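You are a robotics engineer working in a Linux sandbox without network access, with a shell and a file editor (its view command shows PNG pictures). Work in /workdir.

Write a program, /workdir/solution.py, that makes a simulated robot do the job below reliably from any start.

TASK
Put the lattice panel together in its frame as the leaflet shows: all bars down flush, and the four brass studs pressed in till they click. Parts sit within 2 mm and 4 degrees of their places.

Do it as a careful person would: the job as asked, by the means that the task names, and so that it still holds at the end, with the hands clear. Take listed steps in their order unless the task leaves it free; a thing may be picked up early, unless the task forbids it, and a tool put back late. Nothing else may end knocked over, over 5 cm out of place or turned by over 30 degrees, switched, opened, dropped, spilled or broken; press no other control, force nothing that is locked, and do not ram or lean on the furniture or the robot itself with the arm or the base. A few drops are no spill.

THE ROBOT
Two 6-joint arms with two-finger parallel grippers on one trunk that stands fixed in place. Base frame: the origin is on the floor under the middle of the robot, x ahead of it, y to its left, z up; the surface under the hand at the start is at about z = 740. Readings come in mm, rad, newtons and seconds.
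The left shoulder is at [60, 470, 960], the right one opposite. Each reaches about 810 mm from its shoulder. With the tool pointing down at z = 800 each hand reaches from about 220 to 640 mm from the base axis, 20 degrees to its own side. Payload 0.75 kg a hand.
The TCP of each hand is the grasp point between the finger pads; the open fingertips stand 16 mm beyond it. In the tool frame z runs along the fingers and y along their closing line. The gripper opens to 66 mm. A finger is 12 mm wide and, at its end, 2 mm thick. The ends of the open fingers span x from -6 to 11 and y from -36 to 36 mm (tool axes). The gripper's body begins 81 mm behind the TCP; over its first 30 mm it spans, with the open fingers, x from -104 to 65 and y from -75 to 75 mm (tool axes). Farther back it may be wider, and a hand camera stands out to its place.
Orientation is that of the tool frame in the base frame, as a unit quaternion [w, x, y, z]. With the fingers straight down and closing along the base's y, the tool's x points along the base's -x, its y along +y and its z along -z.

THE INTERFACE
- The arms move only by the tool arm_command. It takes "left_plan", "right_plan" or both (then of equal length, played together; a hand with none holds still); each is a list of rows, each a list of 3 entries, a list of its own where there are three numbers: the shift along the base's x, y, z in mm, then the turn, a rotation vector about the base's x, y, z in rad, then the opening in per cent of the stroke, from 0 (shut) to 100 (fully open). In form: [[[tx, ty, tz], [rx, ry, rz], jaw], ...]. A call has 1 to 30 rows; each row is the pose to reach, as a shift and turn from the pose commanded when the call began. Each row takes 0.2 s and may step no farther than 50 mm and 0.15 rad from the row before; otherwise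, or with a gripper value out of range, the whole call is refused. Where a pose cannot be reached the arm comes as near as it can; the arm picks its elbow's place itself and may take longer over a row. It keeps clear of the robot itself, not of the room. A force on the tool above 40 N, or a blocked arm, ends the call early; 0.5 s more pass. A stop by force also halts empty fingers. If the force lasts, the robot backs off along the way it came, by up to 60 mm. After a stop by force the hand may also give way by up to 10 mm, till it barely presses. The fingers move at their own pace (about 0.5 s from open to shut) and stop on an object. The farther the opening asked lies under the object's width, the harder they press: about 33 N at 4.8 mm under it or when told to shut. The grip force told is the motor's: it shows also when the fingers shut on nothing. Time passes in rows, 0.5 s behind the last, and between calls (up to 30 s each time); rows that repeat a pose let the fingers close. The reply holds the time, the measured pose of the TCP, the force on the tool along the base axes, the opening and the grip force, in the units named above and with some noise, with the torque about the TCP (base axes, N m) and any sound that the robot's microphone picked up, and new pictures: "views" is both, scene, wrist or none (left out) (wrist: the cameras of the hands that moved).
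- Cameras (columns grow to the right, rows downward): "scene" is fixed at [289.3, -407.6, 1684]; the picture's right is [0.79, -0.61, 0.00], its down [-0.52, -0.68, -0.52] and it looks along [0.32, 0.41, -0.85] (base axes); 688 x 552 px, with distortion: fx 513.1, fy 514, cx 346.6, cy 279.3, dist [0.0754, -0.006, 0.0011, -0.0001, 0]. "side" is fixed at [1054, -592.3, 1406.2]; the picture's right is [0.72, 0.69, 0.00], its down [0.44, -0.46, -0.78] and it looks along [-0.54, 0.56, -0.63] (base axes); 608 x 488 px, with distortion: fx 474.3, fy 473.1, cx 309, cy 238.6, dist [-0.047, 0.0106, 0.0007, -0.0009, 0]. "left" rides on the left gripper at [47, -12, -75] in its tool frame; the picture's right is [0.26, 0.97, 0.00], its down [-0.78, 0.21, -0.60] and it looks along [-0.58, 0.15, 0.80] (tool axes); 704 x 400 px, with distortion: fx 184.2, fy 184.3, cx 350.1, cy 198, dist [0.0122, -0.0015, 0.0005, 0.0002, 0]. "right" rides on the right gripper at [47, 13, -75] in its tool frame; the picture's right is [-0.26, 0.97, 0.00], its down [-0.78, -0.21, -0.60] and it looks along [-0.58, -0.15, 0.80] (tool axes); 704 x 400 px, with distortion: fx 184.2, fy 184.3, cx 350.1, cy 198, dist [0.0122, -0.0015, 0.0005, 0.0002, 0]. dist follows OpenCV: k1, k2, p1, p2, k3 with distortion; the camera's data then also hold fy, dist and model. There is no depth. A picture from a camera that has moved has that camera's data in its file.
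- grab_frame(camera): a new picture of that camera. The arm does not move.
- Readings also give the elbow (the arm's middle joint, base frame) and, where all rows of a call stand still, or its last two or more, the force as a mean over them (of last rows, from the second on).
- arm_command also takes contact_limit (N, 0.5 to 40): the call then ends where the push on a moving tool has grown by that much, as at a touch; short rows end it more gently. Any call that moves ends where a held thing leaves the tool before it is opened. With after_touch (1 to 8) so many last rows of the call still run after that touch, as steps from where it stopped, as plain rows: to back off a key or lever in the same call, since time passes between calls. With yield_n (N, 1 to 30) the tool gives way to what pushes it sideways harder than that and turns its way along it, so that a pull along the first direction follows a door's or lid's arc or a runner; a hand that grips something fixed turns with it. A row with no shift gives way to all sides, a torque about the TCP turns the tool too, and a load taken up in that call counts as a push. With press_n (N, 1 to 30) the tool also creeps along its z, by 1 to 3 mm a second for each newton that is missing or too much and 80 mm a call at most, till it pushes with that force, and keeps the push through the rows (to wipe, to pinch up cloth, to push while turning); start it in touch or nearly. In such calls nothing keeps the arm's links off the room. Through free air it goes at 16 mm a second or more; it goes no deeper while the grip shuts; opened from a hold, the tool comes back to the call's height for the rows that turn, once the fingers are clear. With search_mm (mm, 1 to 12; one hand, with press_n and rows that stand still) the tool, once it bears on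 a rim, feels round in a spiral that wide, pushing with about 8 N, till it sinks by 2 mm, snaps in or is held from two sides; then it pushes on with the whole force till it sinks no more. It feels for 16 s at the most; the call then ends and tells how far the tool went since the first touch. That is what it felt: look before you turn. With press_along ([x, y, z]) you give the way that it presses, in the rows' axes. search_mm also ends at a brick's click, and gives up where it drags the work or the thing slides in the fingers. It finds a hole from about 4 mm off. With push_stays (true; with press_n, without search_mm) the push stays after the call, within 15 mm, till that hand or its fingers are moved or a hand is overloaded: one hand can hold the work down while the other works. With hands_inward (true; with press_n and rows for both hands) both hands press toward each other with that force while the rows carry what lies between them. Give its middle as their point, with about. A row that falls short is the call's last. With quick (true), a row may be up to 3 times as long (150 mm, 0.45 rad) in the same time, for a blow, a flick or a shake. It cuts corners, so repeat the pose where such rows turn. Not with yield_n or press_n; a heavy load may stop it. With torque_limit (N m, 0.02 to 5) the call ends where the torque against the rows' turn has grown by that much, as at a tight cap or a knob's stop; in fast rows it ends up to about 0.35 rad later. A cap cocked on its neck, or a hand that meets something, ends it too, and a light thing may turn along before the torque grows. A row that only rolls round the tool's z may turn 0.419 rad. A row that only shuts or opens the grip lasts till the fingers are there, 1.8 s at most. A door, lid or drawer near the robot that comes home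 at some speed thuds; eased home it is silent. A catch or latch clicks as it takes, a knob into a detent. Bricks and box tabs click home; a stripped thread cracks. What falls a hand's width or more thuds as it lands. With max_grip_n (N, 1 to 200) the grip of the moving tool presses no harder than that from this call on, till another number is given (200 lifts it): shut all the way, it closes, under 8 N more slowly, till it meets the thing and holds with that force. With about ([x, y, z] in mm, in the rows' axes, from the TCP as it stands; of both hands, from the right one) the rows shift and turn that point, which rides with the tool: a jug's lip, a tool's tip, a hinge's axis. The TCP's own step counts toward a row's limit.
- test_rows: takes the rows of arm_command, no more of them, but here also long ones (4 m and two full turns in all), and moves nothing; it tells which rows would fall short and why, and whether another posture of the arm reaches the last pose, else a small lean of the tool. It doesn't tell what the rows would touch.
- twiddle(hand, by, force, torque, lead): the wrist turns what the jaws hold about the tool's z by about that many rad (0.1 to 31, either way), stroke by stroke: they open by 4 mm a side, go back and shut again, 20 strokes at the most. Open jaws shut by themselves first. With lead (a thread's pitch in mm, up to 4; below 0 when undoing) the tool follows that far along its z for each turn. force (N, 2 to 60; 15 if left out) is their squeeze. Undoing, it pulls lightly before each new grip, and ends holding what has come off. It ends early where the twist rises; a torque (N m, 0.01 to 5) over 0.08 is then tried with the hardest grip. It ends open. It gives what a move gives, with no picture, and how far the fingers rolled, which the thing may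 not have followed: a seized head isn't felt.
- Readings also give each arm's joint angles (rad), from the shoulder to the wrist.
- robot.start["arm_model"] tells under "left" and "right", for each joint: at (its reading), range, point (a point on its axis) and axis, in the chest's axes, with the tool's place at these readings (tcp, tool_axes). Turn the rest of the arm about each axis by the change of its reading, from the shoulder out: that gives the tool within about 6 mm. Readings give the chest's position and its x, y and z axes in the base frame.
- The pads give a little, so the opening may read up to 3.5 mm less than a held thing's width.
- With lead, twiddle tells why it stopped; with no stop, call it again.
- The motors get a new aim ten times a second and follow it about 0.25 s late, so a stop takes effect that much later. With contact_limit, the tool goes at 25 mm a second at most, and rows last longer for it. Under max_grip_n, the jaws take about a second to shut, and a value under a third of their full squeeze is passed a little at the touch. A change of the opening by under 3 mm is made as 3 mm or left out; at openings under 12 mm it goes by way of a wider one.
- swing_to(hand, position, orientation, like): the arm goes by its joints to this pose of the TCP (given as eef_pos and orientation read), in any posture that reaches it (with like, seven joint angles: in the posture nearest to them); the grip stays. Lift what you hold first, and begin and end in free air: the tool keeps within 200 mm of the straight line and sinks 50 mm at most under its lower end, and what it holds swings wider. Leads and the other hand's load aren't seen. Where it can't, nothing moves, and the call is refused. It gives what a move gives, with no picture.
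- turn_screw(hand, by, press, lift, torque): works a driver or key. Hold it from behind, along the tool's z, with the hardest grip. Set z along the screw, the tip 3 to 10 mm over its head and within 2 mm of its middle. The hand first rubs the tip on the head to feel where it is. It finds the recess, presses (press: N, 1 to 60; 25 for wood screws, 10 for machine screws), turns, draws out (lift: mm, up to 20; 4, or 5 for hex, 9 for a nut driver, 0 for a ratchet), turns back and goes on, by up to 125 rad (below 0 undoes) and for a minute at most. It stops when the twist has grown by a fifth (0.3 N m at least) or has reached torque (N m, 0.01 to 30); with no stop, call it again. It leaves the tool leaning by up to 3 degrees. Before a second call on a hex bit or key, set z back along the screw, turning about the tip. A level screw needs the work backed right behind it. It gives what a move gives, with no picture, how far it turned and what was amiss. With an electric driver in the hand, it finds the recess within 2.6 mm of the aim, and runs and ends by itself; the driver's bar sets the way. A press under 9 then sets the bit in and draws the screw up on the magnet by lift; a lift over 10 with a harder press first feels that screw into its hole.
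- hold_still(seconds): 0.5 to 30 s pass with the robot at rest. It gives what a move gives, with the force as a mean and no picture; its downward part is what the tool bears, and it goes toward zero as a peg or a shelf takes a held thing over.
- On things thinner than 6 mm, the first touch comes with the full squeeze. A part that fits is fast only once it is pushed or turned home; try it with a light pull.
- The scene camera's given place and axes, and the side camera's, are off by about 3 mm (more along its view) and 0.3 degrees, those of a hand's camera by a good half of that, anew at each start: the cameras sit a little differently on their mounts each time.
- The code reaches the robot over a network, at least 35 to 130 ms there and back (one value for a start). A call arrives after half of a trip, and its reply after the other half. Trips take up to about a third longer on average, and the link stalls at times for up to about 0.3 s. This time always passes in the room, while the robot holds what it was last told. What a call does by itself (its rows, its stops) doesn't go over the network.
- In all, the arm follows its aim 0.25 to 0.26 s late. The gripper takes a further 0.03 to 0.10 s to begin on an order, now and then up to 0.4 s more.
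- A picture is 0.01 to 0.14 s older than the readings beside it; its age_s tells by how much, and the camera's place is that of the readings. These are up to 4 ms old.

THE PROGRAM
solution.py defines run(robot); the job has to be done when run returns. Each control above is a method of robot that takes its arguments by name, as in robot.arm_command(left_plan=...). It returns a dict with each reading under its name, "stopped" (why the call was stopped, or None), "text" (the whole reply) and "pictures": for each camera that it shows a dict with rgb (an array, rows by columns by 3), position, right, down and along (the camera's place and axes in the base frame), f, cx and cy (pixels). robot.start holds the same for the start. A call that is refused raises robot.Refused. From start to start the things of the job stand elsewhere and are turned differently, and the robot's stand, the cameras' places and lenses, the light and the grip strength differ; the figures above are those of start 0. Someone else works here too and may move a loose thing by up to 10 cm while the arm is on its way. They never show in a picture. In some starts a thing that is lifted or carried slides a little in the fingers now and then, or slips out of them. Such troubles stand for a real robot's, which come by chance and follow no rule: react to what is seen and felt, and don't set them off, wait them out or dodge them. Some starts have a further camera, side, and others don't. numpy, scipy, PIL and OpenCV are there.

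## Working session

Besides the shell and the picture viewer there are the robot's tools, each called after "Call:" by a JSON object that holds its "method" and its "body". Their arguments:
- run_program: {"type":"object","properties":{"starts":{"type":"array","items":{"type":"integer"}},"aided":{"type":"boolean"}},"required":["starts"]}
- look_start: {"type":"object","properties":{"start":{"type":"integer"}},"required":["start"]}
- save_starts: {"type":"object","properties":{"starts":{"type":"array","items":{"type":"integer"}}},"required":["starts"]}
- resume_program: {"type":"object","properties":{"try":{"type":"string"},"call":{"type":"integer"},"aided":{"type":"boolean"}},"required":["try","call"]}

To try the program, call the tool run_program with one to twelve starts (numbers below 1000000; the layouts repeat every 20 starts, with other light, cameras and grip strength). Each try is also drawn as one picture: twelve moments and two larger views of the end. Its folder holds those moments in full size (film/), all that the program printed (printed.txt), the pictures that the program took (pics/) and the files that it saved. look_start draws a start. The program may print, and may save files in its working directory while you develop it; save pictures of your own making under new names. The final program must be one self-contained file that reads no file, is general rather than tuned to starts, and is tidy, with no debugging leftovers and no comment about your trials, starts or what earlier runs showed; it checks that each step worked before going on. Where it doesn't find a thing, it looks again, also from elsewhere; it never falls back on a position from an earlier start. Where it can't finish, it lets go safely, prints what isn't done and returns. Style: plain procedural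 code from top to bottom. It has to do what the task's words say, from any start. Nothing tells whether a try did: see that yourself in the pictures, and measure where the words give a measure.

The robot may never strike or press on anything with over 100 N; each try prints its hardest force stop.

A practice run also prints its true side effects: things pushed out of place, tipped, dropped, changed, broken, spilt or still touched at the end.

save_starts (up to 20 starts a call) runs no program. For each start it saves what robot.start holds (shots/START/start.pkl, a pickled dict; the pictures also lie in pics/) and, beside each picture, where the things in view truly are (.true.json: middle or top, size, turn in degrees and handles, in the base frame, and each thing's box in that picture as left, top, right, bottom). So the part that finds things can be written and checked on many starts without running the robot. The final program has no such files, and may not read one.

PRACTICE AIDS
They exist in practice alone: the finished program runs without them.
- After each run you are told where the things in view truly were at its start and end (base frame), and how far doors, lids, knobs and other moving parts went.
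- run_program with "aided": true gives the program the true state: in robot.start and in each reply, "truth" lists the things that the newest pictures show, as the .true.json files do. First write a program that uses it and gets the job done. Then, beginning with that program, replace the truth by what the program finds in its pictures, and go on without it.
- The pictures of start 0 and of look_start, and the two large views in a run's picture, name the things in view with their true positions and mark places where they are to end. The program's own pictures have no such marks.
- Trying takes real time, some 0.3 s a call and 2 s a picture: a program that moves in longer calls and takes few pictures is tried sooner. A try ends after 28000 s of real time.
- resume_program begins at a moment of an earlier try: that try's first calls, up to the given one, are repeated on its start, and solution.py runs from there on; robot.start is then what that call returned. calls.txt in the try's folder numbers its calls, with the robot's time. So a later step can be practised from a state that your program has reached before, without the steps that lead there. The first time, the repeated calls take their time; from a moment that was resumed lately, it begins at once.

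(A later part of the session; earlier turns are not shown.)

```bash
cd /workdir; cat src/00_head.py src/10_shapes.py src/20_vision.py
```

```text
"""Assemble the lattice panel: long bars, short bars, then the four studs.

Lengths are in mm, angles in rad unless a name or comment says degrees. A pose is
a 4 x 4 matrix in the base frame.
"""
from contextlib import suppress
from itertools import product

import cv2
import numpy as np
from scipy.spatial import ConvexHull
from scipy.spatial.transform import Rotation

HANDS = ("left", "right")
X, Y, UP = np.eye(3)


# ---------------------------------------------------------------- poses

def turn(vector):
    return Rotation.from_rotvec(vector).as_matrix()


def turn_vector(matrix):
    return Rotation.from_matrix(matrix).as_rotvec()


def pose_of(position, axes=np.eye(3)):
    pose = np.eye(4)
    pose[:3, :3], pose[:3, 3] = axes, position
    return pose


def flat_pose(x, y, z, yaw):
    return pose_of([x, y, z], turn(UP * yaw))


def inverse(pose):
    return pose_of(-pose[:3, :3].T @ pose[:3, 3], pose[:3, :3].T)


def apply(pose, points):
    return np.asarray(points, float) @ pose[:3, :3].T + pose[:3, 3]


def nudged(pose, step):
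    """The pose shifted by step[:3] and turned about its own origin by step[3:]."""
    return pose_of(pose[:3, 3] + step[:3], turn(step[3:]) @ pose[:3, :3])


def turned_about(pose, point, vector):
    return pose_of(point, turn(vector)) @ pose_of(-point) @ pose


def raised(pose, height):
    return pose_of(pose[:3, 3] + UP * height, pose[:3, :3])


def difference(goal, pose):
    """The step that nudges pose onto goal."""
    return np.r_[goal[:3, 3] - pose[:3, 3], turn_vector(goal[:3, :3] @ pose[:3, :3].T)]


def yaw_of(pose):
    return np.arctan2(pose[1, 0], pose[0, 0])


def length(vector):
    return float(np.linalg.norm(vector))


# ---------------------------------------------------------------- the parts

TABLE_Z = 740.0
PITCH = 42.0                    # from one bar of the lattice to the next
HEIGHT, WIDTH = 24.0, 14.0      # section of a bar
NOTCH, CHAMFER = 14.4, 1.5
TOOTH = PITCH - NOTCH           # what stands between two notches
RAIL, TENON = 26.0, 12.0
LONG_PLACES = PITCH * (np.arange(4) - 1.5)
SHORT_PLACES = PITCH * (np.arange(6) - 2.5)
INNER = np.array([140.0, 98.0])     # half the frame's opening
HEAD_RADIUS, HEAD_HEIGHT, PIN_RADIUS, PIN_LENGTH = 10.3, 14.0, 3.0, 14.0
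STUD_TILT = 62.5                # degrees from upright of a stud that lies on its rim and its pin
PROUD = 2.0                     # how high a stud stands in its hole before it is pressed
HOLDER_HEIGHT, HOLDER_PLACES = 18.0, 52.0 * (np.arange(4) - 1.5)
CLEAT_LENGTH, CLEAT_WIDTH, CLEAT_HEIGHT = 49.0, 18.0, 10.0

# Brightness of an upturned face against the table's, and how far the colour leans to red.
LOOKS = {"table": (1.0, 0.0), "frame": (0.8, 0.3), "teak": (1.0, 0.38), "ash": (1.7, 0.2),
         "brass": (1.0, 0.65), "pine": (1.2, 0.3)}


def block(xs, ys, zs):
    return np.array([[x, y, z] for x in xs for y in ys for z in zs], float)


def tooth(x0, x1, ys, root, tip, chamfers=(CHAMFER, CHAMFER)):
    """A block between two notches; the edges of its tip that face them are chamfered."""
    back = np.sign(root - tip)
    outline = [(x0, root), (x1, root), (x0, tip + back * chamfers[0]), (x0 + chamfers[0], tip),
               (x1, tip + back * chamfers[1]), (x1 - chamfers[1], tip)]
    return np.array([[x, y, z] for x, z in outline for y in ys], float)


def teeth(places, end, ys, root, tip, end_chamfer=0.0):
    starts, stops = np.r_[-end, places + NOTCH / 2], np.r_[places - NOTCH / 2, end]
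    return [tooth(a, b, ys, root, tip, (end_chamfer if a == -end else CHAMFER, end_chamfer if b == end else CHAMFER))
            for a, b in zip(starts, stops)]


def lathe(outline, sides=20):
    angles = np.arange(sides) * 2 * np.pi / sides
    return np.array([[r * np.cos(a), r * np.sin(a), z] for r, z in outline for a in angles])


def shape_of(pieces, material, spacing=1.5):
    """A union of convex pieces: their planes for ray casting, and points along their edges."""
    planes, edges = [], []
    for corners in pieces:
        hull = ConvexHull(corners)
        planes.append(np.unique(hull.equations.round(6), axis=0))
        for i, neighbours in enumerate(hull.neighbors):
            for k, j in enumerate(neighbours):
                n, m = hull.equations[i, :3], hull.equations[j, :3]
                if i < j and n @ m < 0.9999:
                    a, b = corners[np.delete(hull.simplices[i], k)]
                    span = length(b - a)
                    count = max(1, int(span / spacing))
                    edges += [np.r_[a + (b - a) * (s + 0.5) / count, (b - a) / span, n, m, span / count]
                              for s in range(count)]
    most = max(len(p) for p in planes)
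    edges = np.array(edges)
    return {"planes": np.array([np.resize(p, (most, 4)) for p in planes]), "material": material,
            "low": np.array([p.min(0) for p in pieces]), "high": np.array([p.max(0) for p in pieces]),
            "points": edges[:, :3], "tangents": edges[:, 3:6], "faces": edges[:, 6:12].reshape(-1, 2, 3),
            "spans": edges[:, 12], "lottery": np.arange(len(edges)) * 0.618034 % 1}


def frame_shape():
    """The frame's x runs along the long bars; its origin is at half its height."""
    pieces, h = [], HEIGHT / 2
    for axis, places in ((0, SHORT_PLACES), (1, LONG_PLACES)):
        along, out = INNER[axis], INNER[1 - axis]
        ends = (-along - RAIL * (axis == 0), along + RAIL * (axis == 0))
        rail = [block(ends, (out + TENON + 0.3, out + RAIL), (-h, h)), block(ends, (out, out + TENON + 0.3), (-h, 0))]
        rail += teeth(places, ends[1], (out, out + TENON + 0.3), 0, h)
        for side in (1, -1):
            pieces += [(p * [1, side, 1])[:, [axis, 1 - axis, 2]] for p in rail]
    return shape_of(pieces, "frame")


def cleats_shape():
    """The angles on the table that hold the frame's corners, in the frame's axes."""
    (x, y), zs = INNER + RAIL, (-HEIGHT / 2, CLEAT_HEIGHT - HEIGHT / 2)
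    angle = [block((x - CLEAT_LENGTH, x + CLEAT_WIDTH), (y, y + CLEAT_WIDTH), zs),
             block((x, x + CLEAT_WIDTH), (y - CLEAT_LENGTH, y), zs)]
    return shape_of([piece * mirror for piece in angle for mirror in block((1, -1), (1, -1), (1,))], "pine")


def long_bar_shape():
    ys, h = (-WIDTH / 2, WIDTH / 2), HEIGHT / 2
    spine = tooth(0.3 - INNER[0], INNER[0] - 0.3, ys, 0, -h)
    return shape_of([spine] + teeth(SHORT_PLACES, INNER[0] + TENON, ys, 0, h), "teak")


def short_bar_shape():
    ys, h, end = (-WIDTH / 2, WIDTH / 2), HEIGHT / 2, INNER[1] + TENON
    spine = block((-end, end), ys, (0, h))
    return shape_of([spine] + teeth(LONG_PLACES, INNER[1] - 0.3, ys, 0, -h, CHAMFER), "ash")


def stud_shape():
    """The stud's origin is the middle of its head's underside."""
    head = lathe([(HEAD_RADIUS, 0)] + [(HEAD_RADIUS * r, HEAD_HEIGHT - 4.5 * r * r) for r in (1, 0.7, 0.25)])
    pin = lathe([(PIN_RADIUS, 0), (PIN_RADIUS, 2 - PIN_LENGTH), (PIN_RADIUS - 1, -PIN_LENGTH)])
    return shape_of([head, pin], "brass", 0.8)


SHAPES = {"frame": frame_shape(), "long": long_bar_shape(), "short": short_bar_shape(), "stud": stud_shape(),
          "holder": shape_of([block((-100, 100), (-18, 18), (-HOLDER_HEIGHT, 0))], "pine"), "cleats": cleats_shape()}

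# One shut finger in the tool's axes: blade, knuckle and root.
FINGER = [np.vstack([block((-4, 7), (0, 2), (17,)), block((-23, 22), (6, 26), (-52,))]),
          lathe([(12, 6), (12, 26)], 12)[:, [0, 2, 1]] + [15, 0, -47],
          block((-22, 20), (6, 25), (-50, -68, -81))]


# ---------------------------------------------------------------- cameras and model fitting

def camera_of(picture):
    """A picture's camera, with its image in colours relative to the table's."""
    axes = np.array([picture["right"], picture["down"], picture["along"]], float).T
    rgb = cv2.GaussianBlur(picture["rgb"].astype(np.float32), (0, 0), 0.6)
    total = rgb.sum(2)
    grey = (np.ptp(rgb, axis=2) < 0.12 * total) & (total > 0.6 * np.percentile(total, 60)) & (rgb.max(2) < 245)
    table = np.median(rgb[grey], axis=0) if grey.sum() > 500 else np.full(3, 130.0)
    return {"pose": pose_of(picture["position"], Rotation.from_matrix(axes).as_matrix()),
            "focal": np.array([picture["f"], picture.get("fy", picture["f"])]),
            "centre": np.array([picture["cx"], picture["cy"]]), "dist": picture.get("dist", np.zeros(5)),
            "image": (rgb / table).astype(np.float32), "glare": 235 / table, "hidden": np.zeros(rgb.shape[:2], bool)}


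def project(camera, points):
    """Pixels of points that are given in the camera's own axes."""
    depth = np.maximum(points[..., 2], 1e-3)
    x, y = np.clip(points[..., 0] / depth, -2.6, 2.6), np.clip(points[..., 1] / depth, -2.6, 2.6)
    k1, k2, p1, p2, k3 = camera["dist"]
    r2 = x * x + y * y
    radial = 1 + r2 * (k1 + r2 * (k2 + r2 * k3))
    u = x * radial + 2 * p1 * x * y + p2 * (r2 + 2 * x * x)
    v = y * radial + p1 * (r2 + 2 * y * y) + 2 * p2 * x * y
    return np.stack([u, v], -1) * camera["focal"] + camera["centre"]


def in_view(camera, pixels):
    """Which of the pixels lie in the picture and are not hidden by the robot."""
    rows, columns = camera["hidden"].shape
    u, v = pixels[..., 0].round().astype(int), pixels[..., 1].round().astype(int)
    inside = (u > 2) & (u < columns - 3) & (v > 2) & (v < rows - 3)
    return inside & ~camera["hidden"][v.clip(0, rows - 1), u.clip(0, columns - 1)]


def hide(camera, points, margin):
    """Mark the outline of a convex thing as hiding what lies behind it."""
    points = apply(inverse(camera["pose"]), points)
    points = points[points[:, 2] > 3]
    if len(points) > 2:
        mask = np.zeros(camera["hidden"].shape, np.uint8)
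        outline = cv2.convexHull(project(camera, points).round().astype(np.int32))
        cv2.fillConvexPoly(mask, outline, 1)
        cv2.polylines(mask, [outline], True, 1, 2 * margin)
        camera["hidden"] |= mask > 0


def hide_fingers(camera, tool, opening):
    for piece in FINGER:
        for side in (1, -1):
            hide(camera, apply(tool, (piece + [0, opening / 2, 0]) * [1, side, 1]), 4)


def sample(image, pixels):
    pixels = pixels.astype(np.float32)
    return cv2.remap(image, pixels[..., 0], pixels[..., 1], cv2.INTER_LINEAR, borderMode=cv2.BORDER_REPLICATE)


def tone(rgb):
    """Log brightness and (weighted) redness of colours that are relative to the table's."""
    redness = (rgb[..., 0] - rgb[..., 2]) / (rgb[..., 0] + rgb[..., 2] + 0.08)
    return np.stack([np.log(rgb.mean(-1) + 0.04), 2.5 * redness], -1)


def cast(origin, rays, things):
    """For each ray: how far it gets, the thing it meets (-1: the table) and that face's normal."""
    far = np.where(rays[:, 2] < -1e-6, (TABLE_Z - origin[2]) / np.minimum(rays[:, 2], -1e-6), 1e6)
    met, normals = np.full(len(rays), -1), np.tile(UP, (len(rays), 1))
    for index, thing in enumerate(things):
        shape, axes = SHAPES[thing["kind"]], thing["pose"][:3, :3]
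        start, way = apply(inverse(thing["pose"]), origin), rays @ axes + 1e-9
        a, b = (shape["low"].min(0) - start) / way, (shape["high"].max(0) - start) / way
        near = np.flatnonzero(np.minimum(a, b).max(1).clip(0) < np.maximum(a, b).min(1))
        a, b = (shape["low"] - start) / way[near, None], (shape["high"] - start) / way[near, None]
        ray, piece = np.nonzero(np.minimum(a, b).max(2).clip(0) < np.maximum(a, b).min(2))
        ray, planes = near[ray], shape["planes"][piece]
        slope = np.einsum("nkj,nj->nk", planes[..., :3], way[ray]) + 1e-12
        crossing = -(planes[..., :3] @ start + planes[..., 3]) / slope
        entries = np.where(slope < 0, crossing, -np.inf)
        entry = entries.max(1)
        hit = np.flatnonzero((entry > 0) & (entry < np.where(slope > 0, crossing, np.inf).min(1)) & (entry < far[ray]))
        hit = hit[np.argsort(-entry[hit])]
        far[ray[hit]], met[ray[hit]] = entry[hit], index
        normals[ray[hit]] = planes[hit, entries[hit].argmax(1), :3] @ axes.T
    return far, met, normals


def expected_tone(things, met, normals):
    """The tones that the faces which some rays have met should have."""
    looks = np.array([LOOKS[SHAPES[t["kind"]]["material"]] for t in things] + [LOOKS["table"]])[met]
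    shade = np.where(looks[:, 1] > 0.6, 0.9, 0.42 + 0.58 * normals[:, 2].clip(0) ** 1.5)
    return np.stack([np.log(looks[:, 0] * shade + 0.04), 2.5 * looks[:, 1]], -1)


def edge_points(camera, things, gap=4.0):
    """Points on the edges that the camera should see, with the change of tone across each."""
    eye, to_camera = camera["pose"][:3, 3], inverse(camera["pose"])
    found = [np.zeros((0, 9))]
    for index, thing in enumerate(things):
        if thing.get("unsure") or thing.get("backdrop"):
            continue
        shape, placed = SHAPES[thing["kind"]], to_camera @ thing["pose"]
        points = apply(placed, shape["points"])
        facing = np.einsum("nkj,nj->nk", shape["faces"] @ placed[:3, :3].T, points) < 0
        crease = (shape["faces"][:, 0] * shape["faces"][:, 1]).sum(1) < 0.8
        keep = np.flatnonzero((points[:, 2] > 12) & ((facing[:, 0] != facing[:, 1]) | (facing[:, 0] & crease)))
        pixels = project(camera, points[keep])
        along = project(camera, points[keep] + 0.1 * shape["tangents"][keep] @ placed[:3, :3].T) - pixels
        size = np.linalg.norm(along, axis=1) + 1e-9
        ok = in_view(camera, pixels) & (shape["lottery"][keep] * gap < 10 * size * shape["spans"][keep])
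        across = along[:, ::-1] * [-1, 1] / size[:, None]
        found.append(np.c_[np.full(len(keep), index), shape["points"][keep], points[keep], across][ok])
    found = np.vstack(found)
    owner, points, across = found[:, 0].astype(int), found[:, 4:7], found[:, 7:9]
    aside = np.c_[across / camera["focal"], np.zeros(len(found))] * points[:, 2:]
    rays = np.vstack([points, points - aside, points + aside]) @ camera["pose"][:3, :3].T
    far, met, normals = cast(eye, rays, things)
    tones = expected_tone(things, met, normals).reshape(3, -1, 2)
    step, met = tones[2] - tones[1], met.reshape(3, -1)
    unsure = np.array([bool(t.get("unsure")) for t in things] + [False])
    ok = (far[:len(found)] > 1 - 0.4 / np.linalg.norm(points, axis=1)) & (np.linalg.norm(step, axis=1) > 0.25)
    ok &= ((met[1] == owner) | (met[2] == owner)) & ~unsure[met[1]] & ~unsure[met[2]]
    return {"owner": owner[ok], "local": found[ok, 1:4], "across": across[ok], "step": step[ok], "tones": tones[1:, ok]}


def edge_profiles(camera, edges, pixels, reach):
    """How well each pixel across each edge point looks like that edge, and where its steepest spot is."""
    offsets = np.arange(-reach - 3, reach + 4)
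    across = edges["across"][:, None]
    line = pixels[:, None] + offsets[None, :, None] * across
    rgb = sum(sample(camera["image"], line + k * across[..., ::-1] * [-1, 1]) for k in (-1, 0, 1)) / 3
    slope = np.linalg.norm(rgb[:, 2:] - rgb[:, :-2], axis=2)
    before, here, after = slope[:, 1:-3], slope[:, 2:-2], slope[:, 3:-1]
    tones = tone(rgb)
    change = (tones[:, 5:-1] + tones[:, 4:-2] - tones[:, 2:-4] - tones[:, 1:-5]) / 2
    size = np.linalg.norm(change, axis=2) + 1e-6
    wanted = np.linalg.norm(edges["step"], axis=1)[:, None]
    agreement = np.einsum("nsj,nj->ns", change, edges["step"]) / size / wanted
    score = ((agreement - 0.3) / 0.5).clip(0, 1) * (size / (0.45 * wanted)).clip(0, 1) ** 2
    score *= (here >= before) & (here > after) & in_view(camera, line[:, 3:-3])
    exact = offsets[3:-3] + 0.5 * (after - before) / np.maximum(2 * here - before - after, 1e-6)
    return score, exact


def edge_pixels(camera, things, edges):
    """The edge points in the picture, in the camera's axes, and from their things' origins."""
    poses = np.array([t["pose"] for t in things])[edges["owner"]]
    levers = np.einsum("nij,nj->ni", poses[:, :3, :3], edges["local"])
    points = apply(inverse(camera["pose"]), levers + poses[:, :3, 3])
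    return project(camera, points), points, levers


def fit(camera, things, spread, reaches=(14, 10, 7, 5, 3, 2, 2)):
    """Move the camera and the things till their edges lie on the picture's.

    spread is a 6 x k matrix whose columns are the likely errors of the camera's pose; a thing's own
    "spread" is the same for it. Each thing gets "seen" (edge points in view) and "match" (the share
    of them that the picture bears out).
    """
    movers = [camera] + things
    bases = [spread] + [t.get("spread", np.zeros((6, 0))) for t in things]
    first = np.cumsum([0] + [b.shape[1] for b in bases])
    state, stiffness = np.zeros(first[-1]), np.eye(first[-1])
    for reach in reaches:
        edges = edge_points(camera, things, 4.0 if reach < 6 else 7.0)
        owner = edges["owner"]
        if len(owner) == 0:
            break
        start = edge_pixels(camera, things, edges)[0]
        score, exact = edge_profiles(camera, edges, start, reach + 1)
        for width in np.array([0.7, 0.5, 0.35, 0.3]) * reach:
            pixels, points, levers = edge_pixels(camera, things, edges)
            misses = exact - ((pixels - start) * edges["across"]).sum(1)[:, None]
            weights = score * np.exp(-0.5 * (misses / width) ** 2)
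            rows, best = np.arange(len(owner)), weights.argmax(1)
            miss, weight = misses[rows, best], weights[rows, best] / (2.0 * width) ** 2
            pull = edges["across"] * camera["focal"] / points[:, 2:]
            pull = np.c_[pull, -(pull * points[:, :2]).sum(1) / points[:, 2]] @ camera["pose"][:3, :3].T
            rays = points @ camera["pose"][:3, :3].T
            jacobian = np.zeros((len(owner), first[-1]))
            jacobian[:, :first[1]] = -np.c_[pull, np.cross(rays, pull)] @ spread
            for index in range(len(things)):
                mine, columns = owner == index, slice(first[index + 1], first[index + 2])
                jacobian[mine, columns] = np.c_[pull[mine], np.cross(levers[mine], pull[mine])] @ bases[index + 1]
            stiffness = jacobian.T @ (jacobian * weight[:, None]) + np.eye(first[-1])
            change = np.linalg.solve(stiffness, jacobian.T @ (weight * miss) - state)
            state += change
            for mover, basis, a, b in zip(movers, bases, first, first[1:]):
                mover["pose"] = nudged(mover["pose"], basis @ change[a:b])
    covariance = np.linalg.inv(stiffness)
    good = np.zeros(0, bool) if len(owner) == 0 else (np.abs(miss) < 1.0) & (score[rows, best] > 0.3)
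    for index, (mover, basis, a, b) in enumerate(zip(movers, bases, first, first[1:])):
        mine = (owner == index - 1) if index else np.ones(len(owner), bool)
        mover["seen"], mover["match"] = int(mine.sum()), good[mine].sum() / max(mine.sum(), 1)
        mover["doubt"] = basis @ covariance[a:b, a:b] @ basis.T


def best_steps(camera, things, mover, spread, count=3):
    """Nudges of the camera or of one thing, out of many within the spread, that suit the picture best."""
    edges = edge_points(camera, things, 6.0)
    mine = np.flatnonzero([mover is camera or mover is things[i] for i in edges["owner"]])
    if len(mine) < 8:
        return [np.zeros(6)]
    edges = {key: edges[key][mine[::1 + len(mine) // 260]] for key in ("owner", "local", "across", "step")}
    _, points, levers = edge_pixels(camera, things, edges)
    axes, dice = camera["pose"][:3, :3], np.random.default_rng(0)
    levers = points @ axes.T if mover is camera else levers
    tones, wanted = tone(camera["image"]), edges["step"] / (edges["step"] ** 2).sum(1)[:, None]
    tries = dice.normal(size=(2400, spread.shape[1]))
    for blur, scatter in ((2.5, 0.3), (2.0, 0.15), (1.3, 0.07), (1.0, 0.0)):
        steps = tries @ spread.T * (-1 if mover is camera else 1)
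        moved = points + (steps[:, None, :3] + np.cross(steps[:, None, 3:], levers)) @ axes
        pixels, soft = project(camera, moved), cv2.GaussianBlur(tones, (0, 0), blur)
        aside = 1.3 * blur * edges["across"]
        change = sample(soft, pixels + aside) - sample(soft, pixels - aside)
        scores = np.where(in_view(camera, pixels), (change * wanted).sum(2).clip(-0.2, 0.6), 0.1).mean(1)
        tries = tries[np.argsort(0.002 * (tries ** 2).sum(1) - scores)]
        if scatter:
            tries = np.repeat(tries[:50], 20, axis=0) + scatter * dice.normal(size=(1000, spread.shape[1]))
    chosen = [tries[0]]
    for candidate in tries[:500]:
        if len(chosen) < count and min(length(candidate - c) for c in chosen) > 0.8:
            chosen.append(candidate)
    return [spread @ c for c in chosen]
```

```bash
cd /workdir; cat src/30_arms.py src/40_look.py
```

```text
# ---------------------------------------------------------------- the arms

STROKE = 66.0
TOUCH = np.zeros(3)             # the force of a move that may end against something
TIP = 17.0                      # from the TCP to the fingertips
FRICTION = np.array([5.0, 16.0, 8.5, 3.0, 2.5, 5.0]) * 1e-3    # how far an aim must lead its joint to move it
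SAG = np.array([0.0, 4.6, 2.8, 8.0, 7.0, 0.0]) * 1e-5         # rad for each mm of lever
STIFFNESS = np.array([43.0, 265.0, 227.0, 10.4, 37.0, 10.4]) * 1e3     # N mm for each rad

# Likely errors of the readings: of each joint, then (shift and turn) of the shoulder's place, of the
# camera on its mount, and what is left over at one spot. An arm's "errors" are learnt from its pictures.
ERROR_SIZES = np.r_[0.02, 0.012, 0.015, 0.05, 0.015, 0.05,
                    10.0, 10.0, 4.0, np.repeat([0.006, 2.0, 0.004, 0.5, 0.0025], 3)]


def arm_of(robot, hand):
    """An arm's model, its latest readings and what has been learnt about it."""
    model, chest = robot.start["arm_model"][hand], np.array(robot.start["chest position"])
    used = np.flatnonzero(np.any(model["axis"], axis=1))
    axes = np.array(model["axis"])[used]
    arm = {"robot": robot, "hand": hand, "used": used,
           "at": np.array(model["at"])[used], "range": np.array(model["range"])[used],
           "axes": axes / np.linalg.norm(axes, axis=1)[:, None], "points": np.array(model["point"])[used] + chest,
           "tool": pose_of(model["tcp"] + chest, Rotation.from_matrix(np.transpose(model["tool_axes"])).as_matrix()),
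           "good looks": 0, "clicks": 0, "opening": STROKE,
           "lag": np.zeros(6), "errors": np.zeros(24), "doubt": np.diag(ERROR_SIZES ** 2)}
    arm["forearm"] = length(arm["tool"][:3, 3] - arm["points"][4])
    take_reading(arm, robot.start)
    arm["mount"] = inverse(arm["read"]) @ camera_of(robot.start["pictures"][hand])["pose"]
    return arm


def forward(arm, joints):
    """The tool's pose by the arm's model, and each joint's axis and place."""
    pose, axes, places = np.eye(4), np.zeros((6, 3)), np.zeros((6, 3))
    for i, spin in enumerate(turn(arm["axes"] * (joints - arm["at"])[:, None])):
        point = arm["points"][i]
        axes[i], places[i] = pose[:3, :3] @ arm["axes"][i], apply(pose, point)
        pose = pose @ pose_of(point - spin @ point, spin)
    return pose @ arm["tool"], axes, places


def jacobian_of(arm, joints):
    pose, axes, places = forward(arm, joints)
    return pose, np.vstack([np.cross(axes, pose[:3, 3] - places).T, axes.T])


def carried(offset):
    """Turns a nudge about one point into the same nudge about a point that lies offset from it."""
    matrix = np.eye(6)
    matrix[:3, 3:] = np.cross(np.eye(3), offset).T
    return matrix


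def drift(arm, pose):
    """The part of the tool's error that does not come from the joints' readings."""
    return carried(pose[:3, 3] - arm["points"][1]) @ arm["errors"][6:12] + arm["errors"][18:]


def tool_pose(arm, joints=None):
    """Where the tool truly is at these readings (or at the latest)."""
    pose = forward(arm, (arm["joints"] if joints is None else joints) + arm["errors"][:6])[0]
    return nudged(pose, drift(arm, pose))


def damped_step(jacobian, miss, damping):
    return np.linalg.solve(jacobian.T @ jacobian + damping * np.eye(6), jacobian.T @ miss)


def solve(arm, goal):
    """The readings at which the tool is truly at the goal, elbow up; None if it is out of reach."""
    pose = nudged(goal, -drift(arm, goal))
    shoulder, elbow, wrist = arm["points"][[1, 2, 4]]
    upper, lower = length(elbow - shoulder), length(wrist - elbow)
    ray = pose[:3, 3] - pose[:3, 2] * arm["forearm"] - shoulder
    if not 200 < length(ray) < upper + lower - 2:
        return None
    joints = arm["at"].copy()
    for sign, span in ((-1, wrist - shoulder), (1, ray)):
        reach = length(span)
        rise = np.arcsin(span[2] / reach) + np.arccos((upper ** 2 + reach ** 2 - lower ** 2) / (2 * upper * reach))
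        bend = np.arccos((reach ** 2 - upper ** 2 - lower ** 2) / (2 * upper * lower))
        joints[:3] += sign * np.array([np.arctan2(span[1], span[0]) * arm["axes"][0, 2], -rise, bend])
    joints[3:] = 0
    rest = forward(arm, joints)[0][:3, :3].T @ pose[:3, :3]
    joints[3:] = (np.arctan2(rest[1, 2], rest[0, 2]), np.arccos(rest[2, 2].clip(-1, 1)),
                  np.arctan2(rest[2, 1], -rest[2, 0]))
    joints[[3, 5]] *= arm["axes"][0, 2]
    reached, jacobian = jacobian_of(arm, joints)
    joints += damped_step(jacobian, difference(pose, reached), 1e-4) - arm["errors"][:6]
    inside = np.all((joints > arm["range"][:, 0] + 0.04) & (joints < arm["range"][:, 1] - 0.04))
    return joints if inside else None


def sag(arm, joints):
    """How far each joint comes to rest beyond its aim."""
    pose, axes, places = forward(arm, joints)
    weight_at = 0.75 * places[4] + 0.25 * pose[:3, 3]
    return -SAG * np.cross(axes, weight_at - places)[:, 2] + arm["lag"]


def effort(arm, joints, force):
    """How far the aims must lie beyond the joints for the fingertips to push with this force."""
    pose, axes, places = forward(arm, joints)
    return np.cross(axes, apply(pose, UP * TIP) - places) @ force / STIFFNESS


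def take_reading(arm, reply):
    """Note the readings; the joints' are refined by the tool's pose, which is told more finely."""
    w, x, y, z = reply[arm["hand"] + "_orientation"]
    arm["read"] = pose_of(reply[arm["hand"] + "_eef_pos"], Rotation.from_quat([x, y, z, w]).as_matrix())
    joints = np.array(reply[arm["hand"] + "_joint angles"])[arm["used"]]
    pose, jacobian = jacobian_of(arm, joints)
    weights = np.array([3.0, 3.0, 3.0, 800.0, 800.0, 800.0])
    arm["joints"] = joints + damped_step(jacobian * weights[:, None], weights * difference(arm["read"], pose), 1e6)
    arm["gap"], arm["force"] = reply[arm["hand"] + "_opening"], np.array(reply[arm["hand"] + "_contact_force"])


def take_control(arm):
    """Give the arm an aim that is known, where it stands: rows are told from the last aim."""
    arm["aim"] = arm["joints"] - sag(arm, arm["joints"])
    pose, like = forward(arm, arm["aim"])[0], np.zeros(7)
    like[arm["used"]] = arm["aim"]
    x, y, z, w = Rotation.from_matrix(pose[:3, :3]).as_quat()
    with suppress(arm["robot"].Refused):
        take_reading(arm, arm["robot"].swing_to(hand=arm["hand"], position=pose[:3, 3].tolist(),
                                                orientation=[w, x, y, z], like=like.tolist()))


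def rows_between(arm, start, goal, speed):
    """Joint angles on the way from start to goal, no more than one row's step apart."""
    marks = [forward(arm, start + (goal - start) * share)[0] for share in (0, 0.5, 1)]
    step = 2 * np.max([np.abs(difference(a, b)) for a, b in zip(marks, marks[1:])], axis=0)
    count = int(np.ceil(max(length(step[:3]) / speed, length(step[3:]) / (0.003 * max(speed, 36)), 0.01)))
    return list(start + (goal - start) * np.arange(1, count + 1)[:, None] / count)


def send(arm, aims, opening=None):
    """Play joint aims, one a row. Tells whether they were played to the end."""
    aims = sum((rows_between(arm, a, b, 47) for a, b in zip([arm["aim"]] + aims, aims)), [])
    arm["opening"] = arm["opening"] if opening is None else opening
    for first in range(0, len(aims), 30):
        start, part = forward(arm, arm["aim"])[0], aims[first:first + 30]
        steps = [difference(forward(arm, aim)[0], start) for aim in part]
        rows = [[step[:3].tolist(), step[3:].tolist(), 100 * arm["opening"] / STROKE] for step in steps]
        try:
            reply = arm["robot"].arm_command(**{arm["hand"] + "_plan": rows})
        except arm["robot"].Refused:
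            return False
        take_reading(arm, reply)
        arm["aim"] = part[-1].copy()
        arm["clicks"] += any(word in str(reply.get("heard")) for word in ("snap", "click"))
        if reply["stopped"] or any("out of reach" in key for key in reply):
            take_control(arm)
            return False
    return True


def drive(arm, path, speed=36.0, opening=None, force=None):
    """Take the joints along a path, leading each by its friction, and end with that lead taken off.

    A force is given where something may be touched. Moves in free air teach the arm its lag.
    """
    aims, here, lead = [], arm["joints"], np.zeros(6)
    push = 0 if force is None else effort(arm, path[-1], force)
    for goal in path:
        lead = (lead + 4 * (goal - here)).clip(-FRICTION, FRICTION)
        aims += [joints - sag(arm, joints) + lead + push for joints in rows_between(arm, here, goal, speed)]
        here = goal
    played = send(arm, aims + [aims[-1], here - sag(arm, here) + push], opening)
    if played and force is None:
        arm["lag"] += 0.15 * (arm["joints"] - here).clip(-0.01, 0.01)
    return played


def path_between(arm, start, goal):
    """Joint angles that take the wrist along a straight line while the tool turns evenly; None if there are none."""
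    wrists = [pose[:3, 3] - pose[:3, 2] * arm["forearm"] for pose in (start, goal)]
    spin = difference(goal, start)[3:]
    count = int(np.ceil(max(length(wrists[1] - wrists[0]) / 70, length(spin) / 0.22, 0.01)))
    path = []
    for share in np.arange(1, count + 1) / count:
        wrist, axes = wrists[0] + (wrists[1] - wrists[0]) * share, turn(spin * share) @ start[:3, :3]
        path.append(solve(arm, pose_of(wrist + axes[:, 2] * arm["forearm"], axes)))
        if path[-1] is None:
            return None
    return path


def path_through(arm, goals):
    """Joint angles from where the arm is through the goals; None if one is out of reach or a joint would jump."""
    path = [arm["joints"]]
    for start, goal in zip([tool_pose(arm)] + goals, goals):
        leg = path_between(arm, start, goal)
        if leg is None:
            return None
        path += leg
    return path[1:] if np.abs(np.diff(path, axis=0)).max() < 1.2 else None


def move(arm, *goals, **options):
    """Take the tool through the goals on straight lines. Tells whether it went all the way."""
    path = path_through(arm, list(goals))
    return path is not None and drive(arm, path, **options)


def settle(arm, goal, place, limits, reach=0.0, **options):
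    """Correct the tool toward its goal. Tells whether it is near enough.

    The miss is judged at the two points that lie reach from place along its x, by limits along its axes.
    """
    ends, joints = apply(place, [[reach, 0, 0], [-reach, 0, 0]]), solve(arm, goal)
    for tries_left in range(5, -1, -1):
        miss = (apply(tool_pose(arm) @ inverse(goal), ends) - ends) @ place[:3, :3]
        if np.all(np.abs(miss) < limits) or joints is None or not tries_left:
            return np.all(np.abs(miss) < 2 * np.array(limits))
        drive(arm, [joints], **options)


def grip(arm, opening):
    return send(arm, [arm["aim"]] * 2, opening)


# ---------------------------------------------------------------- looking

def without(things, part):
    return [thing for thing in things if thing is not part]


def of_kind(things, kind):
    return [thing for thing in things if thing["kind"] == kind]


def spread_in(axes, sizes):
    """Likely shifts along these axes and turns about them, as the columns of a matrix."""
    return (np.kron(np.eye(2), axes) * sizes)[:, np.flatnonzero(sizes)]


LYING_STUD = spread_in(np.eye(3), (3, 3, 0, 0, 0, 0.25))


def spread_of(thing):
    """The ways in which a thing may lie off its believed pose."""
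    if thing["kind"] == "stud" and not upright(thing["pose"]):
        return LYING_STUD
    roll = 0 if upright(thing["pose"]) else 0.1
    sizes = {"loose": (3, 3, 3, roll, 0.02, 0.015) if perched(thing) else (3, 3, 0, 0, 0, 0.015),
             "home": (0.4, 0.4, 0, 0, 0, 0.002)}
    return spread_in(turn(UP * yaw_of(thing["pose"])), sizes.get(thing["state"], np.zeros(6)))


def look(arm, things):
    """Take a picture with the arm's camera; learn from it where the arm and the things in view are."""
    camera = camera_of(arm["robot"].grab_frame(camera=arm["hand"])["pictures"][arm["hand"]])
    errors, doubt = arm["errors"], arm["doubt"]
    errors[18:], doubt[18:], doubt[:, 18:] = 0, 0, 0
    doubt[18:, 18:] = np.diag(ERROR_SIZES[18:] ** 2)
    tool = tool_pose(arm)
    camera["pose"] = expected = tool @ nudged(arm["mount"], errors[12:18])
    hide_fingers(camera, tool, arm["gap"])
    at_camera = carried(expected[:3, 3] - tool[:3, 3])
    effect = np.hstack([at_camera @ jacobian_of(arm, arm["joints"] + errors[:6])[1],
                        carried(expected[:3, 3] - arm["points"][1]), np.kron(np.eye(2), tool[:3, :3]), at_camera])
    prior = effect @ doubt @ effect.T
    spread = np.linalg.cholesky(prior)
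    for thing in things:
        thing.update(spread=spread_of(thing), unsure=thing["state"] == "held", seen=0, match=0.0)
        if thing["unsure"]:
            thing["pose"] = tool @ thing["grip"]
    best, well_known = None, np.trace(prior[3:, 3:]) < 0.012 ** 2
    for step in [np.zeros(6)] if well_known else best_steps(camera, things, camera, spread):
        trial = dict(camera, pose=nudged(expected, step)), [dict(thing) for thing in things]
        fit(*trial, spread, (10, 7, 5, 3, 2, 2))
        best = trial if best is None or trial[0]["match"] > best[0]["match"] else best
        if best[0]["match"] > 0.6:
            break
    camera, found = best
    if camera["match"] > 0.45:
        gain = doubt @ effect.T @ np.linalg.inv(prior)
        errors += gain @ difference(camera["pose"], expected)
        doubt += gain @ (camera["doubt"] - prior) @ gain.T
        arm["good looks"] += 1
    else:
        camera["pose"] = expected
    for thing, now in zip(things, found):
        thing.update(seen=now["seen"], match=now["match"])
        if camera["match"] > 0.45 and now["seen"] > 15 and now["match"] > 0.45:
            thing["pose"] = now["pose"]
    return camera


def support(thing):
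    """How strongly the last picture spoke for a thing's pose, from 0 to 1."""
    return thing["match"] * thing["seen"] / (thing["seen"] + 20)


def refit(camera, things, thing, guesses, spread, reaches=(7, 5, 3, 2, 2)):
    """A copy of the thing, fitted to the picture from the best of the guessed poses."""
    backdrop = [dict(other, backdrop=True, spread=np.zeros((6, 0))) for other in without(things, thing)]
    trials = [dict(thing, pose=guess, spread=spread, unsure=False) for guess in guesses]
    for trial in trials:
        fit(dict(camera), [trial] + backdrop, np.zeros((6, 0)), reaches)
    return max(trials, key=support)


def make_sure(camera, things, part):
    """Search round a part's believed pose if the picture did not bear that out. Tells whether it is seen."""
    if part["match"] < 0.5 or camera["match"] <= 0.45:
        spread, alone = 2.5 * spread_of(part), [dict(thing, backdrop=thing is not part) for thing in things]
        steps = best_steps(camera, alone, next(thing for thing in alone if not thing["backdrop"]), spread)
        found = refit(camera, things, part, [nudged(part["pose"], step) for step in steps], spread)
        if found["seen"] > 15 and found["match"] > max(0.5, part["match"] + 0.15):
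            part.update(pose=found["pose"], seen=found["seen"], match=found["match"])
    return part["seen"] > 15 and part["match"] > 0.45


def cross_edges(camera, things, bar, pose):
    """Of the points on a bar's ends and notches at this pose: how many the picture bears out, and how many it shows."""
    trial = [dict(bar, pose=pose)] + [dict(thing, backdrop=True) for thing in without(things, bar)]
    edges = edge_points(camera, trial, 2.0)
    if len(edges["owner"]) == 0:
        return 0, 0
    pixels = edge_pixels(camera, trial, edges)[0]
    motion = edge_pixels(camera, trial, dict(edges, local=edges["local"] + X))[0] - pixels
    crossing = np.abs((motion * edges["across"]).sum(1))
    score, exact = edge_profiles(camera, edges, pixels, 3)
    score = (score * (np.abs(exact) < 1 + crossing[:, None])).max(1)[crossing > 0.3 * np.linalg.norm(motion, axis=1)]
    return score.sum(), len(score)


def align(camera, things, bar):
    """Shift a bar along itself if its ends and notches then suit the picture clearly better. Tells whether they do."""
    def merit(pose):
        return np.dot(cross_edges(camera, things, bar, pose), (1, -0.3))

    best = max((bar["pose"] @ pose_of(X * shift) for shift in range(-100, 101, 2)), key=merit)
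    if merit(best) > max(merit(bar["pose"]) + 8, 2):
        bar["pose"] = refit(camera, things, bar, [best], spread_of(bar))["pose"]
    return merit(bar["pose"]) > 0 or cross_edges(camera, things, bar, bar["pose"])[1] < 18
```

```bash
cd /workdir; cat src/50_plan.py
```

```text
# ---------------------------------------------------------------- planning

HALF_LENGTH = {"long": INNER[0] + TENON, "short": INNER[1] + TENON, "stud": 0.0}
HOVER = 55.0                    # how high a part is carried over its place
STAND_EDGE = np.array([170.0, 820.0])   # x and z of the front edge of the robot's stand
RELEASE = 3.0                   # how high over its seat a part is let go


def resting(kind, roll=0):
    """The pose of a part that lies on the table, rolled over by so many degrees."""
    pose = pose_of([0, 0, 0], turn(X * np.radians(roll)))
    return raised(pose, TABLE_Z - apply(pose, SHAPES[kind]["points"])[:, 2].min())


def upright(pose):
    return pose[2, 2] > 0.9 and abs(pose[2, 1]) < 0.1


def perched(part):
    """Whether a part is a bar that lies on top of something, if only with one end."""
    lying = TABLE_Z + np.abs(part["pose"][2, 1:3]) @ (WIDTH / 2, HEIGHT / 2)
    return part["kind"] in ("long", "short") and part["pose"][2, 3] > lying + 2


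def hand_pose(tip, heading, lean, roll=0.0):
    """The tool with its fingertips at tip; they point down, ahead by lean and to the left by roll."""
    axes = turn(UP * heading) @ turn(X * roll) @ turn(-Y * lean) @ np.diag([-1.0, 1.0, -1.0])
    return pose_of(tip - TIP * axes[:, 2], axes)


def hand_points(opening):
    """Points along the fingers and round the gripper's body, in the tool's axes."""
    share = (np.linspace(0, 1, 18) ** 1.6)[:, None, None]
    finger = (FINGER[0][:4] * (1 - share) + FINGER[0][4:] * share).reshape(-1, 3) + [0, opening / 2, 0]
    body, camera = block((-110, -20, 70), (-78, 0, 78), (-78,)), block((65,), (-25, 25), (-63,))
    return np.vstack([finger, finger * [1, -1, 1], body, camera])


def outline_points(kind):
    shape = SHAPES[kind]
    low, high = shape["low"].min(0), shape["high"].max(0)
    return block(np.linspace(low[0], high[0], 2 + int(high[0] / 6)), (low[1], high[1]), (low[2], high[2]))


def axis_points(part, beyond=0):
    half = HALF_LENGTH[part["kind"]] + beyond
    return apply(part["pose"], np.linspace(-X, X, 1 + int(half)) * half)


def clearance(points, things):
    """The least distance from the points to any of the things."""
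    least = 50.0
    for thing in things:
        low, high = SHAPES[thing["kind"]]["low"], SHAPES[thing["kind"]]["high"]
        local = apply(inverse(thing["pose"]), points)
        local = local[np.all((local > low.min(0) - least) & (local < high.max(0) + least), axis=1), None]
        if len(local):
            least = min(least, np.linalg.norm(np.maximum(low - local, local - high).clip(0), axis=2).min())
    return least


def hold_of(taking, pose, opening, width, across, pads, cost):
    """A way to hold a part, in the part's axes.

    The tool stands at taking, so wide open, before it shuts, and at pose once it holds; the pads then lie
    width apart along across, and pads is the point between them.
    """
    return {"take": taking, "pose": pose, "opening": opening, "width": width, "across": across, "pads": pads,
            "cost": cost}


def lean_cost(lean):
    return ((lean - 0.3) / 0.3) ** 2


def side_holds(rolls, depth, costs):
    """Holds across a bar at one of its teeth, which cost more or less from the near end to the far one.

    A rolled hand tips the bar over to itself as it shuts.
    """
    holds = []
    for k, heading, lean, roll in product(range(-2, 3), (0, np.pi), np.radians(range(0, 41, 5)), np.radians(rolls)):
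        ahead, c, s = np.cos(heading), np.cos(roll), abs(np.sin(roll))
        middle = X * (PITCH * k + ahead * (2.4 + 10 * np.sin(lean)))
        tip, opening = middle + UP * (HEIGHT / 2 - depth + 7 * np.sin(lean)), 25.0
        taking = pose = hand_pose(tip, heading, lean)
        if roll:
            side = Y * ahead * np.sign(roll)
            normal = side * c + UP * s
            lower = middle - side * (WIDTH / 2 + 2) + UP * (HEIGHT / 2 - depth + 2 * s + 7 * np.sin(lean) * c)
            opening = WIDTH / 2 * c + HEIGHT / 2 * s + 3 - lower @ normal
            taking = hand_pose(lower + normal * opening / 2, heading, lean, roll)
            pose = hand_pose(tip + UP * 10 * s, heading, lean)
        cost = costs[2 + round(k * ahead)] + lean_cost(lean) + (roll / 0.25) ** 2 + 2 * bool(roll)
        holds.append(hold_of(taking, pose, opening, WIDTH, Y, X * PITCH * k, cost))
    return holds


def tooth_holds():
    """Holds along a long bar, with a finger in the notch on either side of a tooth."""
    holds = []
    for k, heading, lean in product(range(-2, 3), (np.pi / 2, -np.pi / 2), np.radians(range(10, 41, 5))):
        tip = X * PITCH * k + Y * np.sin(heading) * (1 + 7 * np.cos(lean)) + UP * (1.5 + 7 * np.sin(lean))
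        pose, cost = hand_pose(tip, heading, lean), 3 + 0.4 * k * k + lean_cost(lean)
        holds.append(hold_of(pose, pose, TOOTH + 6, TOOTH, X, X * PITCH * k + UP * 6, cost))
    return holds


def head_holds():
    """Holds on the head of a stud from all sides. Up to a lean of 60 degrees the fingers leave its underside free."""
    holds, leans = [], [*range(-170, -40, 10), *range(-40, 60, 5), *range(60, 181, 10)]
    for heading, lean in product(np.radians(range(0, 360, 15)), np.radians(leans)):
        pose = hand_pose(UP * 5, heading, lean) @ pose_of([-2, 0, 4])
        if abs(lean) < 1.1:
            pose = raised(pose, 2 - apply(pose, FINGER[0][:4])[:, 2].min())
        cost = min(lean_cost(lean), 5 + abs(lean))
        holds.append(hold_of(pose, pose, 2 * HEAD_RADIUS + 9, 2 * HEAD_RADIUS, pose[:3, 1], UP * 6, cost))
    return holds


def turning_holds(out):
    """Holds on a tooth of a fallen bar, whose teeth point to out: from all sides, but clear of the bar's back."""
    holds, blade = [], np.linspace(FINGER[0][:4], FINGER[0][4:], 140).reshape(-1, 3) * [1, 0, 1]
    leans = np.radians(range(-170, 181, 10))
    for k, heading, lean, depth in product(range(-2, 3), (np.pi / 2, -np.pi / 2), leans, (3, -3)):
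        pads = X * PITCH * k + 6 * out
        pose = hand_pose(pads, heading, lean) @ pose_of([-2, 0, depth])
        points = apply(pose, blade)
        if pose[:3, 2] @ out < 0.7:
            pose = pose_of(out * max(0, 1 - (points[np.abs(points[:, 1]) < WIDTH / 2 + 1] @ out).min())) @ pose
            holds.append(hold_of(pose, pose, TOOTH + 6, TOOTH, X, pads, 3 + 0.6 * k * k - 0.4 * depth))
    return holds


def fetching_holds(kind, roll, height):
    """Holds from above on a part that lies rolled over, with the fingertips this high over the table."""
    holds, rest = [], resting(kind, roll)
    sides, steps = apply(rest, SHAPES[kind]["points"])[:, 1], range(-2, 3) if HALF_LENGTH[kind] else [0]
    for k, heading, lean in product(steps, (0, np.pi), np.radians((10, 25, 35, 45))):
        tip = [PITCH * k + np.cos(heading) * (2.4 + 7 * np.sin(lean)), (sides.min() + sides.max()) / 2,
               TABLE_Z + height + 7 * np.sin(lean)]
        pose = inverse(rest) @ hand_pose(tip, heading, lean)
        cost = (4 if HALF_LENGTH[kind] else 12) + 0.6 * k * k + lean_cost(lean)
        holds.append(hold_of(pose, pose, np.ptp(sides) + 10, np.ptp(sides), rest[1, :3], X * PITCH * k, cost))
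    return holds


# Holds that serve to seat a part, further ones that serve only to move a bar, and those for a fallen part.
HOLDS = {"long": side_holds([0], 21, (1, 0.3, 0, 1.3, 3)) + tooth_holds(),
         "short": side_holds([0], 17, (0, 3, 3, 4, 5)), "stud": head_holds()}
ROUGH_HOLDS = {kind: side_holds([-35, -25, -15, 0, 15, 25, 35], 21, (1, 0.3, 0, 1.3, 3)) for kind in ("long", "short")}
FALLEN_HOLDS = {kind: turning_holds(out) + fetching_holds(kind, 90, 3) + fetching_holds(kind, 180, 11)
                + ROUGH_HOLDS[kind] for kind, out in (("long", UP), ("short", -UP))}
FALLEN_HOLDS["stud"] = HOLDS["stud"] + fetching_holds("stud", STUD_TILT, 1.5)

# How far rolled over a fallen part is let go on the table, in degrees, and what that costs. It then tips on by itself.
BAR_TUMBLES = {10: 20, 20: 22, 90: 50, 105: 53, 135: 55, 180: 80}
TUMBLES = {"long": BAR_TUMBLES, "short": BAR_TUMBLES, "stud": {STUD_TILT: 20, 90: 35, 105: 45, 180: 80}}


def strain(arm, tool, things, opening):
    """What it costs to work at this pose of the tool: little when it is well in reach and clear of the things."""
    shoulder = arm["points"][1] + arm["errors"][6:9]
    stretch = max(length(tool[:3, 3] + UP * rise - tool[:3, 2] * arm["forearm"] - shoulder) for rise in (0, HOVER))
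    joints = solve(arm, tool) if stretch < 592 else None
    if joints is None or joints[4] < 0.3 or abs(joints[5]) > 2.6:
        return np.inf
    points, obstacles = apply(tool, hand_points(opening)), things + [dict(things[0], kind="cleats")]
    room = min(clearance(points, obstacles), 5 * (points[:, 2].min() - TABLE_Z), -oversteps(things, points)[1] - 20)
    if room < 0.5:
        return np.inf
    return (max(0, stretch - 567) / 7) ** 2 + max(0, 5 - room) + 6 * max(0, 0.6 - joints[4]) + 0.1 * joints[5] ** 2


def best_carry(arms, things, part, places, holds):
    """The cheapest way for one hand to take the part to one of the places: (cost, arm, hold, place)."""
    others = without(things, part)
    best, least = (np.inf, None, None, None), min([np.inf] + [extra for extra, _ in places])
    for hold, arm in product(sorted(holds, key=lambda hold: hold["cost"]), arms):
        if hold["cost"] + least < best[0]:
            cost = hold["cost"] + strain(arm, part["pose"] @ hold["take"], others, hold["opening"])
            for extra, place in places:
                if cost + extra < best[0]:
                    total = cost + extra + strain(arm, raised(place, RELEASE) @ hold["pose"], others, hold["width"] + 7)
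                    best = (total, arm, hold, place) if total < best[0] else best
    return best


def turned_ways(kind, place, cost=0.0):
    """All the ways round that a part may lie at a place, each with a cost."""
    yaws = np.radians(range(0, 360, 15 if kind == "stud" else 180))
    return [(cost, nudged(place, np.r_[0, 0, 0, UP * yaw])) for yaw in yaws]


def slots_of(frame, kind):
    """The seats of this kind of part; those of the short bars from the middle outward."""
    if kind == "long":
        return [frame @ pose_of(Y * y) for y in LONG_PLACES]
    if kind == "short":
        return [frame @ flat_pose(x, 0, 0, np.pi / 2) for x in SHORT_PLACES[[3, 2, 1, 0, 4, 5]]]
    return [frame @ pose_of(corner) for corner in block(*[(half, -half) for half in INNER + RAIL / 2], (HEIGHT / 2,))]


def table_places(things, part, roll=0):
    """Free places on the table between the robot and the frame, for a part that is rolled over by so many degrees."""
    kind, ground = part["kind"], raised(things[0]["pose"], -things[0]["pose"][2, 3])
    places = [ground @ pose_of([x, -INNER[1] - RAIL - gap, 0]) @ resting(kind, roll)
              for gap in (55, 90, 125, 160) for x in (0, 50, -50, 100)]
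    free = [place for place in places if clearance(apply(place, outline_points(kind)), without(things, part)) > 22]
    return free[:10 if roll else 4]


def relay_places(things, part):
    """Free places to stand a part on its way: a stud in a hole, a bar on the table."""
    if part["kind"] != "stud":
        return table_places(things, part)
    holes, others = slots_of(things[0]["pose"], "stud"), without(things[1:], part)
    return [hole for hole in holes if clearance(apply(hole, [UP * HEAD_HEIGHT / 2]), others) > 5]


def plan_carry(arms, things, part, slot):
    """The next carry on a part's way to its slot: (cost, arm, hold, place, last).

    It goes straight there or to a relay; a fallen part may first have to be turned over on the table.
    """
    kind, others = part["kind"], without(things, part)
    best = (np.inf, None, None, None, False)
    if kind == "stud" or upright(part["pose"]):
        best = best_carry(arms, things, part, turned_ways(kind, slot), HOLDS[kind]) + (True,)
        onward = []
        for place in relay_places(things, part) if best[0] > 9 else []:
            cost = best_carry(arms, others, {"pose": place}, turned_ways(kind, slot), HOLDS[kind])[0]
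            onward += turned_ways(kind, place, 6 + cost)
        relay = best_carry(arms, things, part, onward, HOLDS[kind] + ROUGH_HOLDS.get(kind, [])) + (False,)
        best = relay if relay[0] < best[0] else best
    if best[0] > 30 and not upright(part["pose"]):
        onward = [way for roll, cost in TUMBLES[kind].items()
                  for rank, place in enumerate(table_places(things, part, roll))
                  for way in turned_ways(kind, place, cost + 0.3 * rank)]
        tumble = best_carry(arms, things, part, onward, FALLEN_HOLDS[kind]) + (False,)
        best = tumble if tumble[0] < best[0] else best
    return best


# ---------------------------------------------------------------- travelling

# How far up and how far back toward the shoulder the hand may go round, the shortest ways first.
DETOURS = sorted(product((0, 25, 55, 90, 150), (0, 40, -40, 80, 130, 200)), key=lambda way: way[0] + 0.4 * abs(way[1]))


def withdrawn(arm, tool, rise, back):
    toward = (arm["points"][1] - tool[:3, 3]) * [1, 0.5, 0]
    return pose_of(tool[:3, 3] + UP * rise + toward * back / length(toward), tool[:3, :3])


def oversteps(things, points):
    """How far points lie too low over the parts, too near the stand, and too near the leaflet behind the frame."""
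    _, y, z = apply(inverse(things[0]["pose"]), points).T if things else np.zeros((3, 1))
    return np.array([TABLE_Z + HOVER - 10 - points[:, 2].min(), (STAND_EDGE - points[:, [0, 2]]).min(1).max() + 25,
                     (y - 0.35 * z).max() - INNER[1] - RAIL - 8])


def drawn_back(things, tool, points):
    """The tool shifted toward the robot till these points of it lie in front of the leaflet; None if they do."""
    too_far = oversteps(things, apply(tool, points))[2]
    return pose_of(-too_far * things[0]["pose"][:3, 1]) @ tool if too_far > 3 else None


def travel(arm, things, goal, opening=None):
    """Go to a pose over the table by a way on which the hand and its load stay clear. Tells whether it got there.

    Beside the leaflet it doesn't swing, but goes straight in and out.
    """
    load = [apply(thing["grip"], outline_points(thing["kind"])) for thing in things if thing["state"] == "held"]
    points = np.vstack([hand_points(STROKE)] + load)
    too_low = oversteps(things, apply(tool_pose(arm), points))[0]
    if too_low > 2:
        move(arm, raised(tool_pose(arm), too_low + 8), speed=15)
    way_out, way_in = drawn_back(things, tool_pose(arm), points), drawn_back(things, goal, points)
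    if way_out is not None and not move(arm, way_out, speed=20):
        return False
    ends = tool_pose(arm), goal if way_in is None else way_in
    allowed = np.max([oversteps(things, apply(pose, points)) for pose in ends], axis=0).clip(0) + 3
    for rise, back in DETOURS:
        goals = [withdrawn(arm, pose, rise, back) for pose in ends] * bool(rise or back) + [ends[1]]
        goals = [pose for pose in goals if pose is ends[1] or solve(arm, pose) is not None]
        for path in (path_through(arm, goals), [solve(arm, pose) for pose in goals]):
            if path and path[-1] is not None:
                legs = zip([arm["joints"]] + path, path)
                way = np.vstack([np.linspace(a, b, 3 + int(12 * np.abs(b - a).max())) for a, b in legs])
                if all(np.all(oversteps(things, apply(tool_pose(arm, joints), points)) < allowed) for joints in way):
                    return drive(arm, path, opening=opening) and (way_in is None or move(arm, goal, speed=20))
    return False


def park(arm, things):
    """Fold the arm away over the stand, where it hides the least of the table."""
    shoulder = arm["points"][1]
    heading = -np.sign(shoulder[1]) * np.radians(60)
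    rest = hand_pose(np.r_[shoulder[:2], STAND_EDGE[1] + 90] + turn(UP * heading) @ X * 190, heading, 0.0)
    return length(difference(tool_pose(arm), rest)[:3]) < 40 or travel(arm, things, rest)


def make_way(arms, things, busy=None):
    """Park all arms but the busy one. Tells whether they are parked."""
    return all([park(arm, things) for arm in arms if arm is not busy])
```

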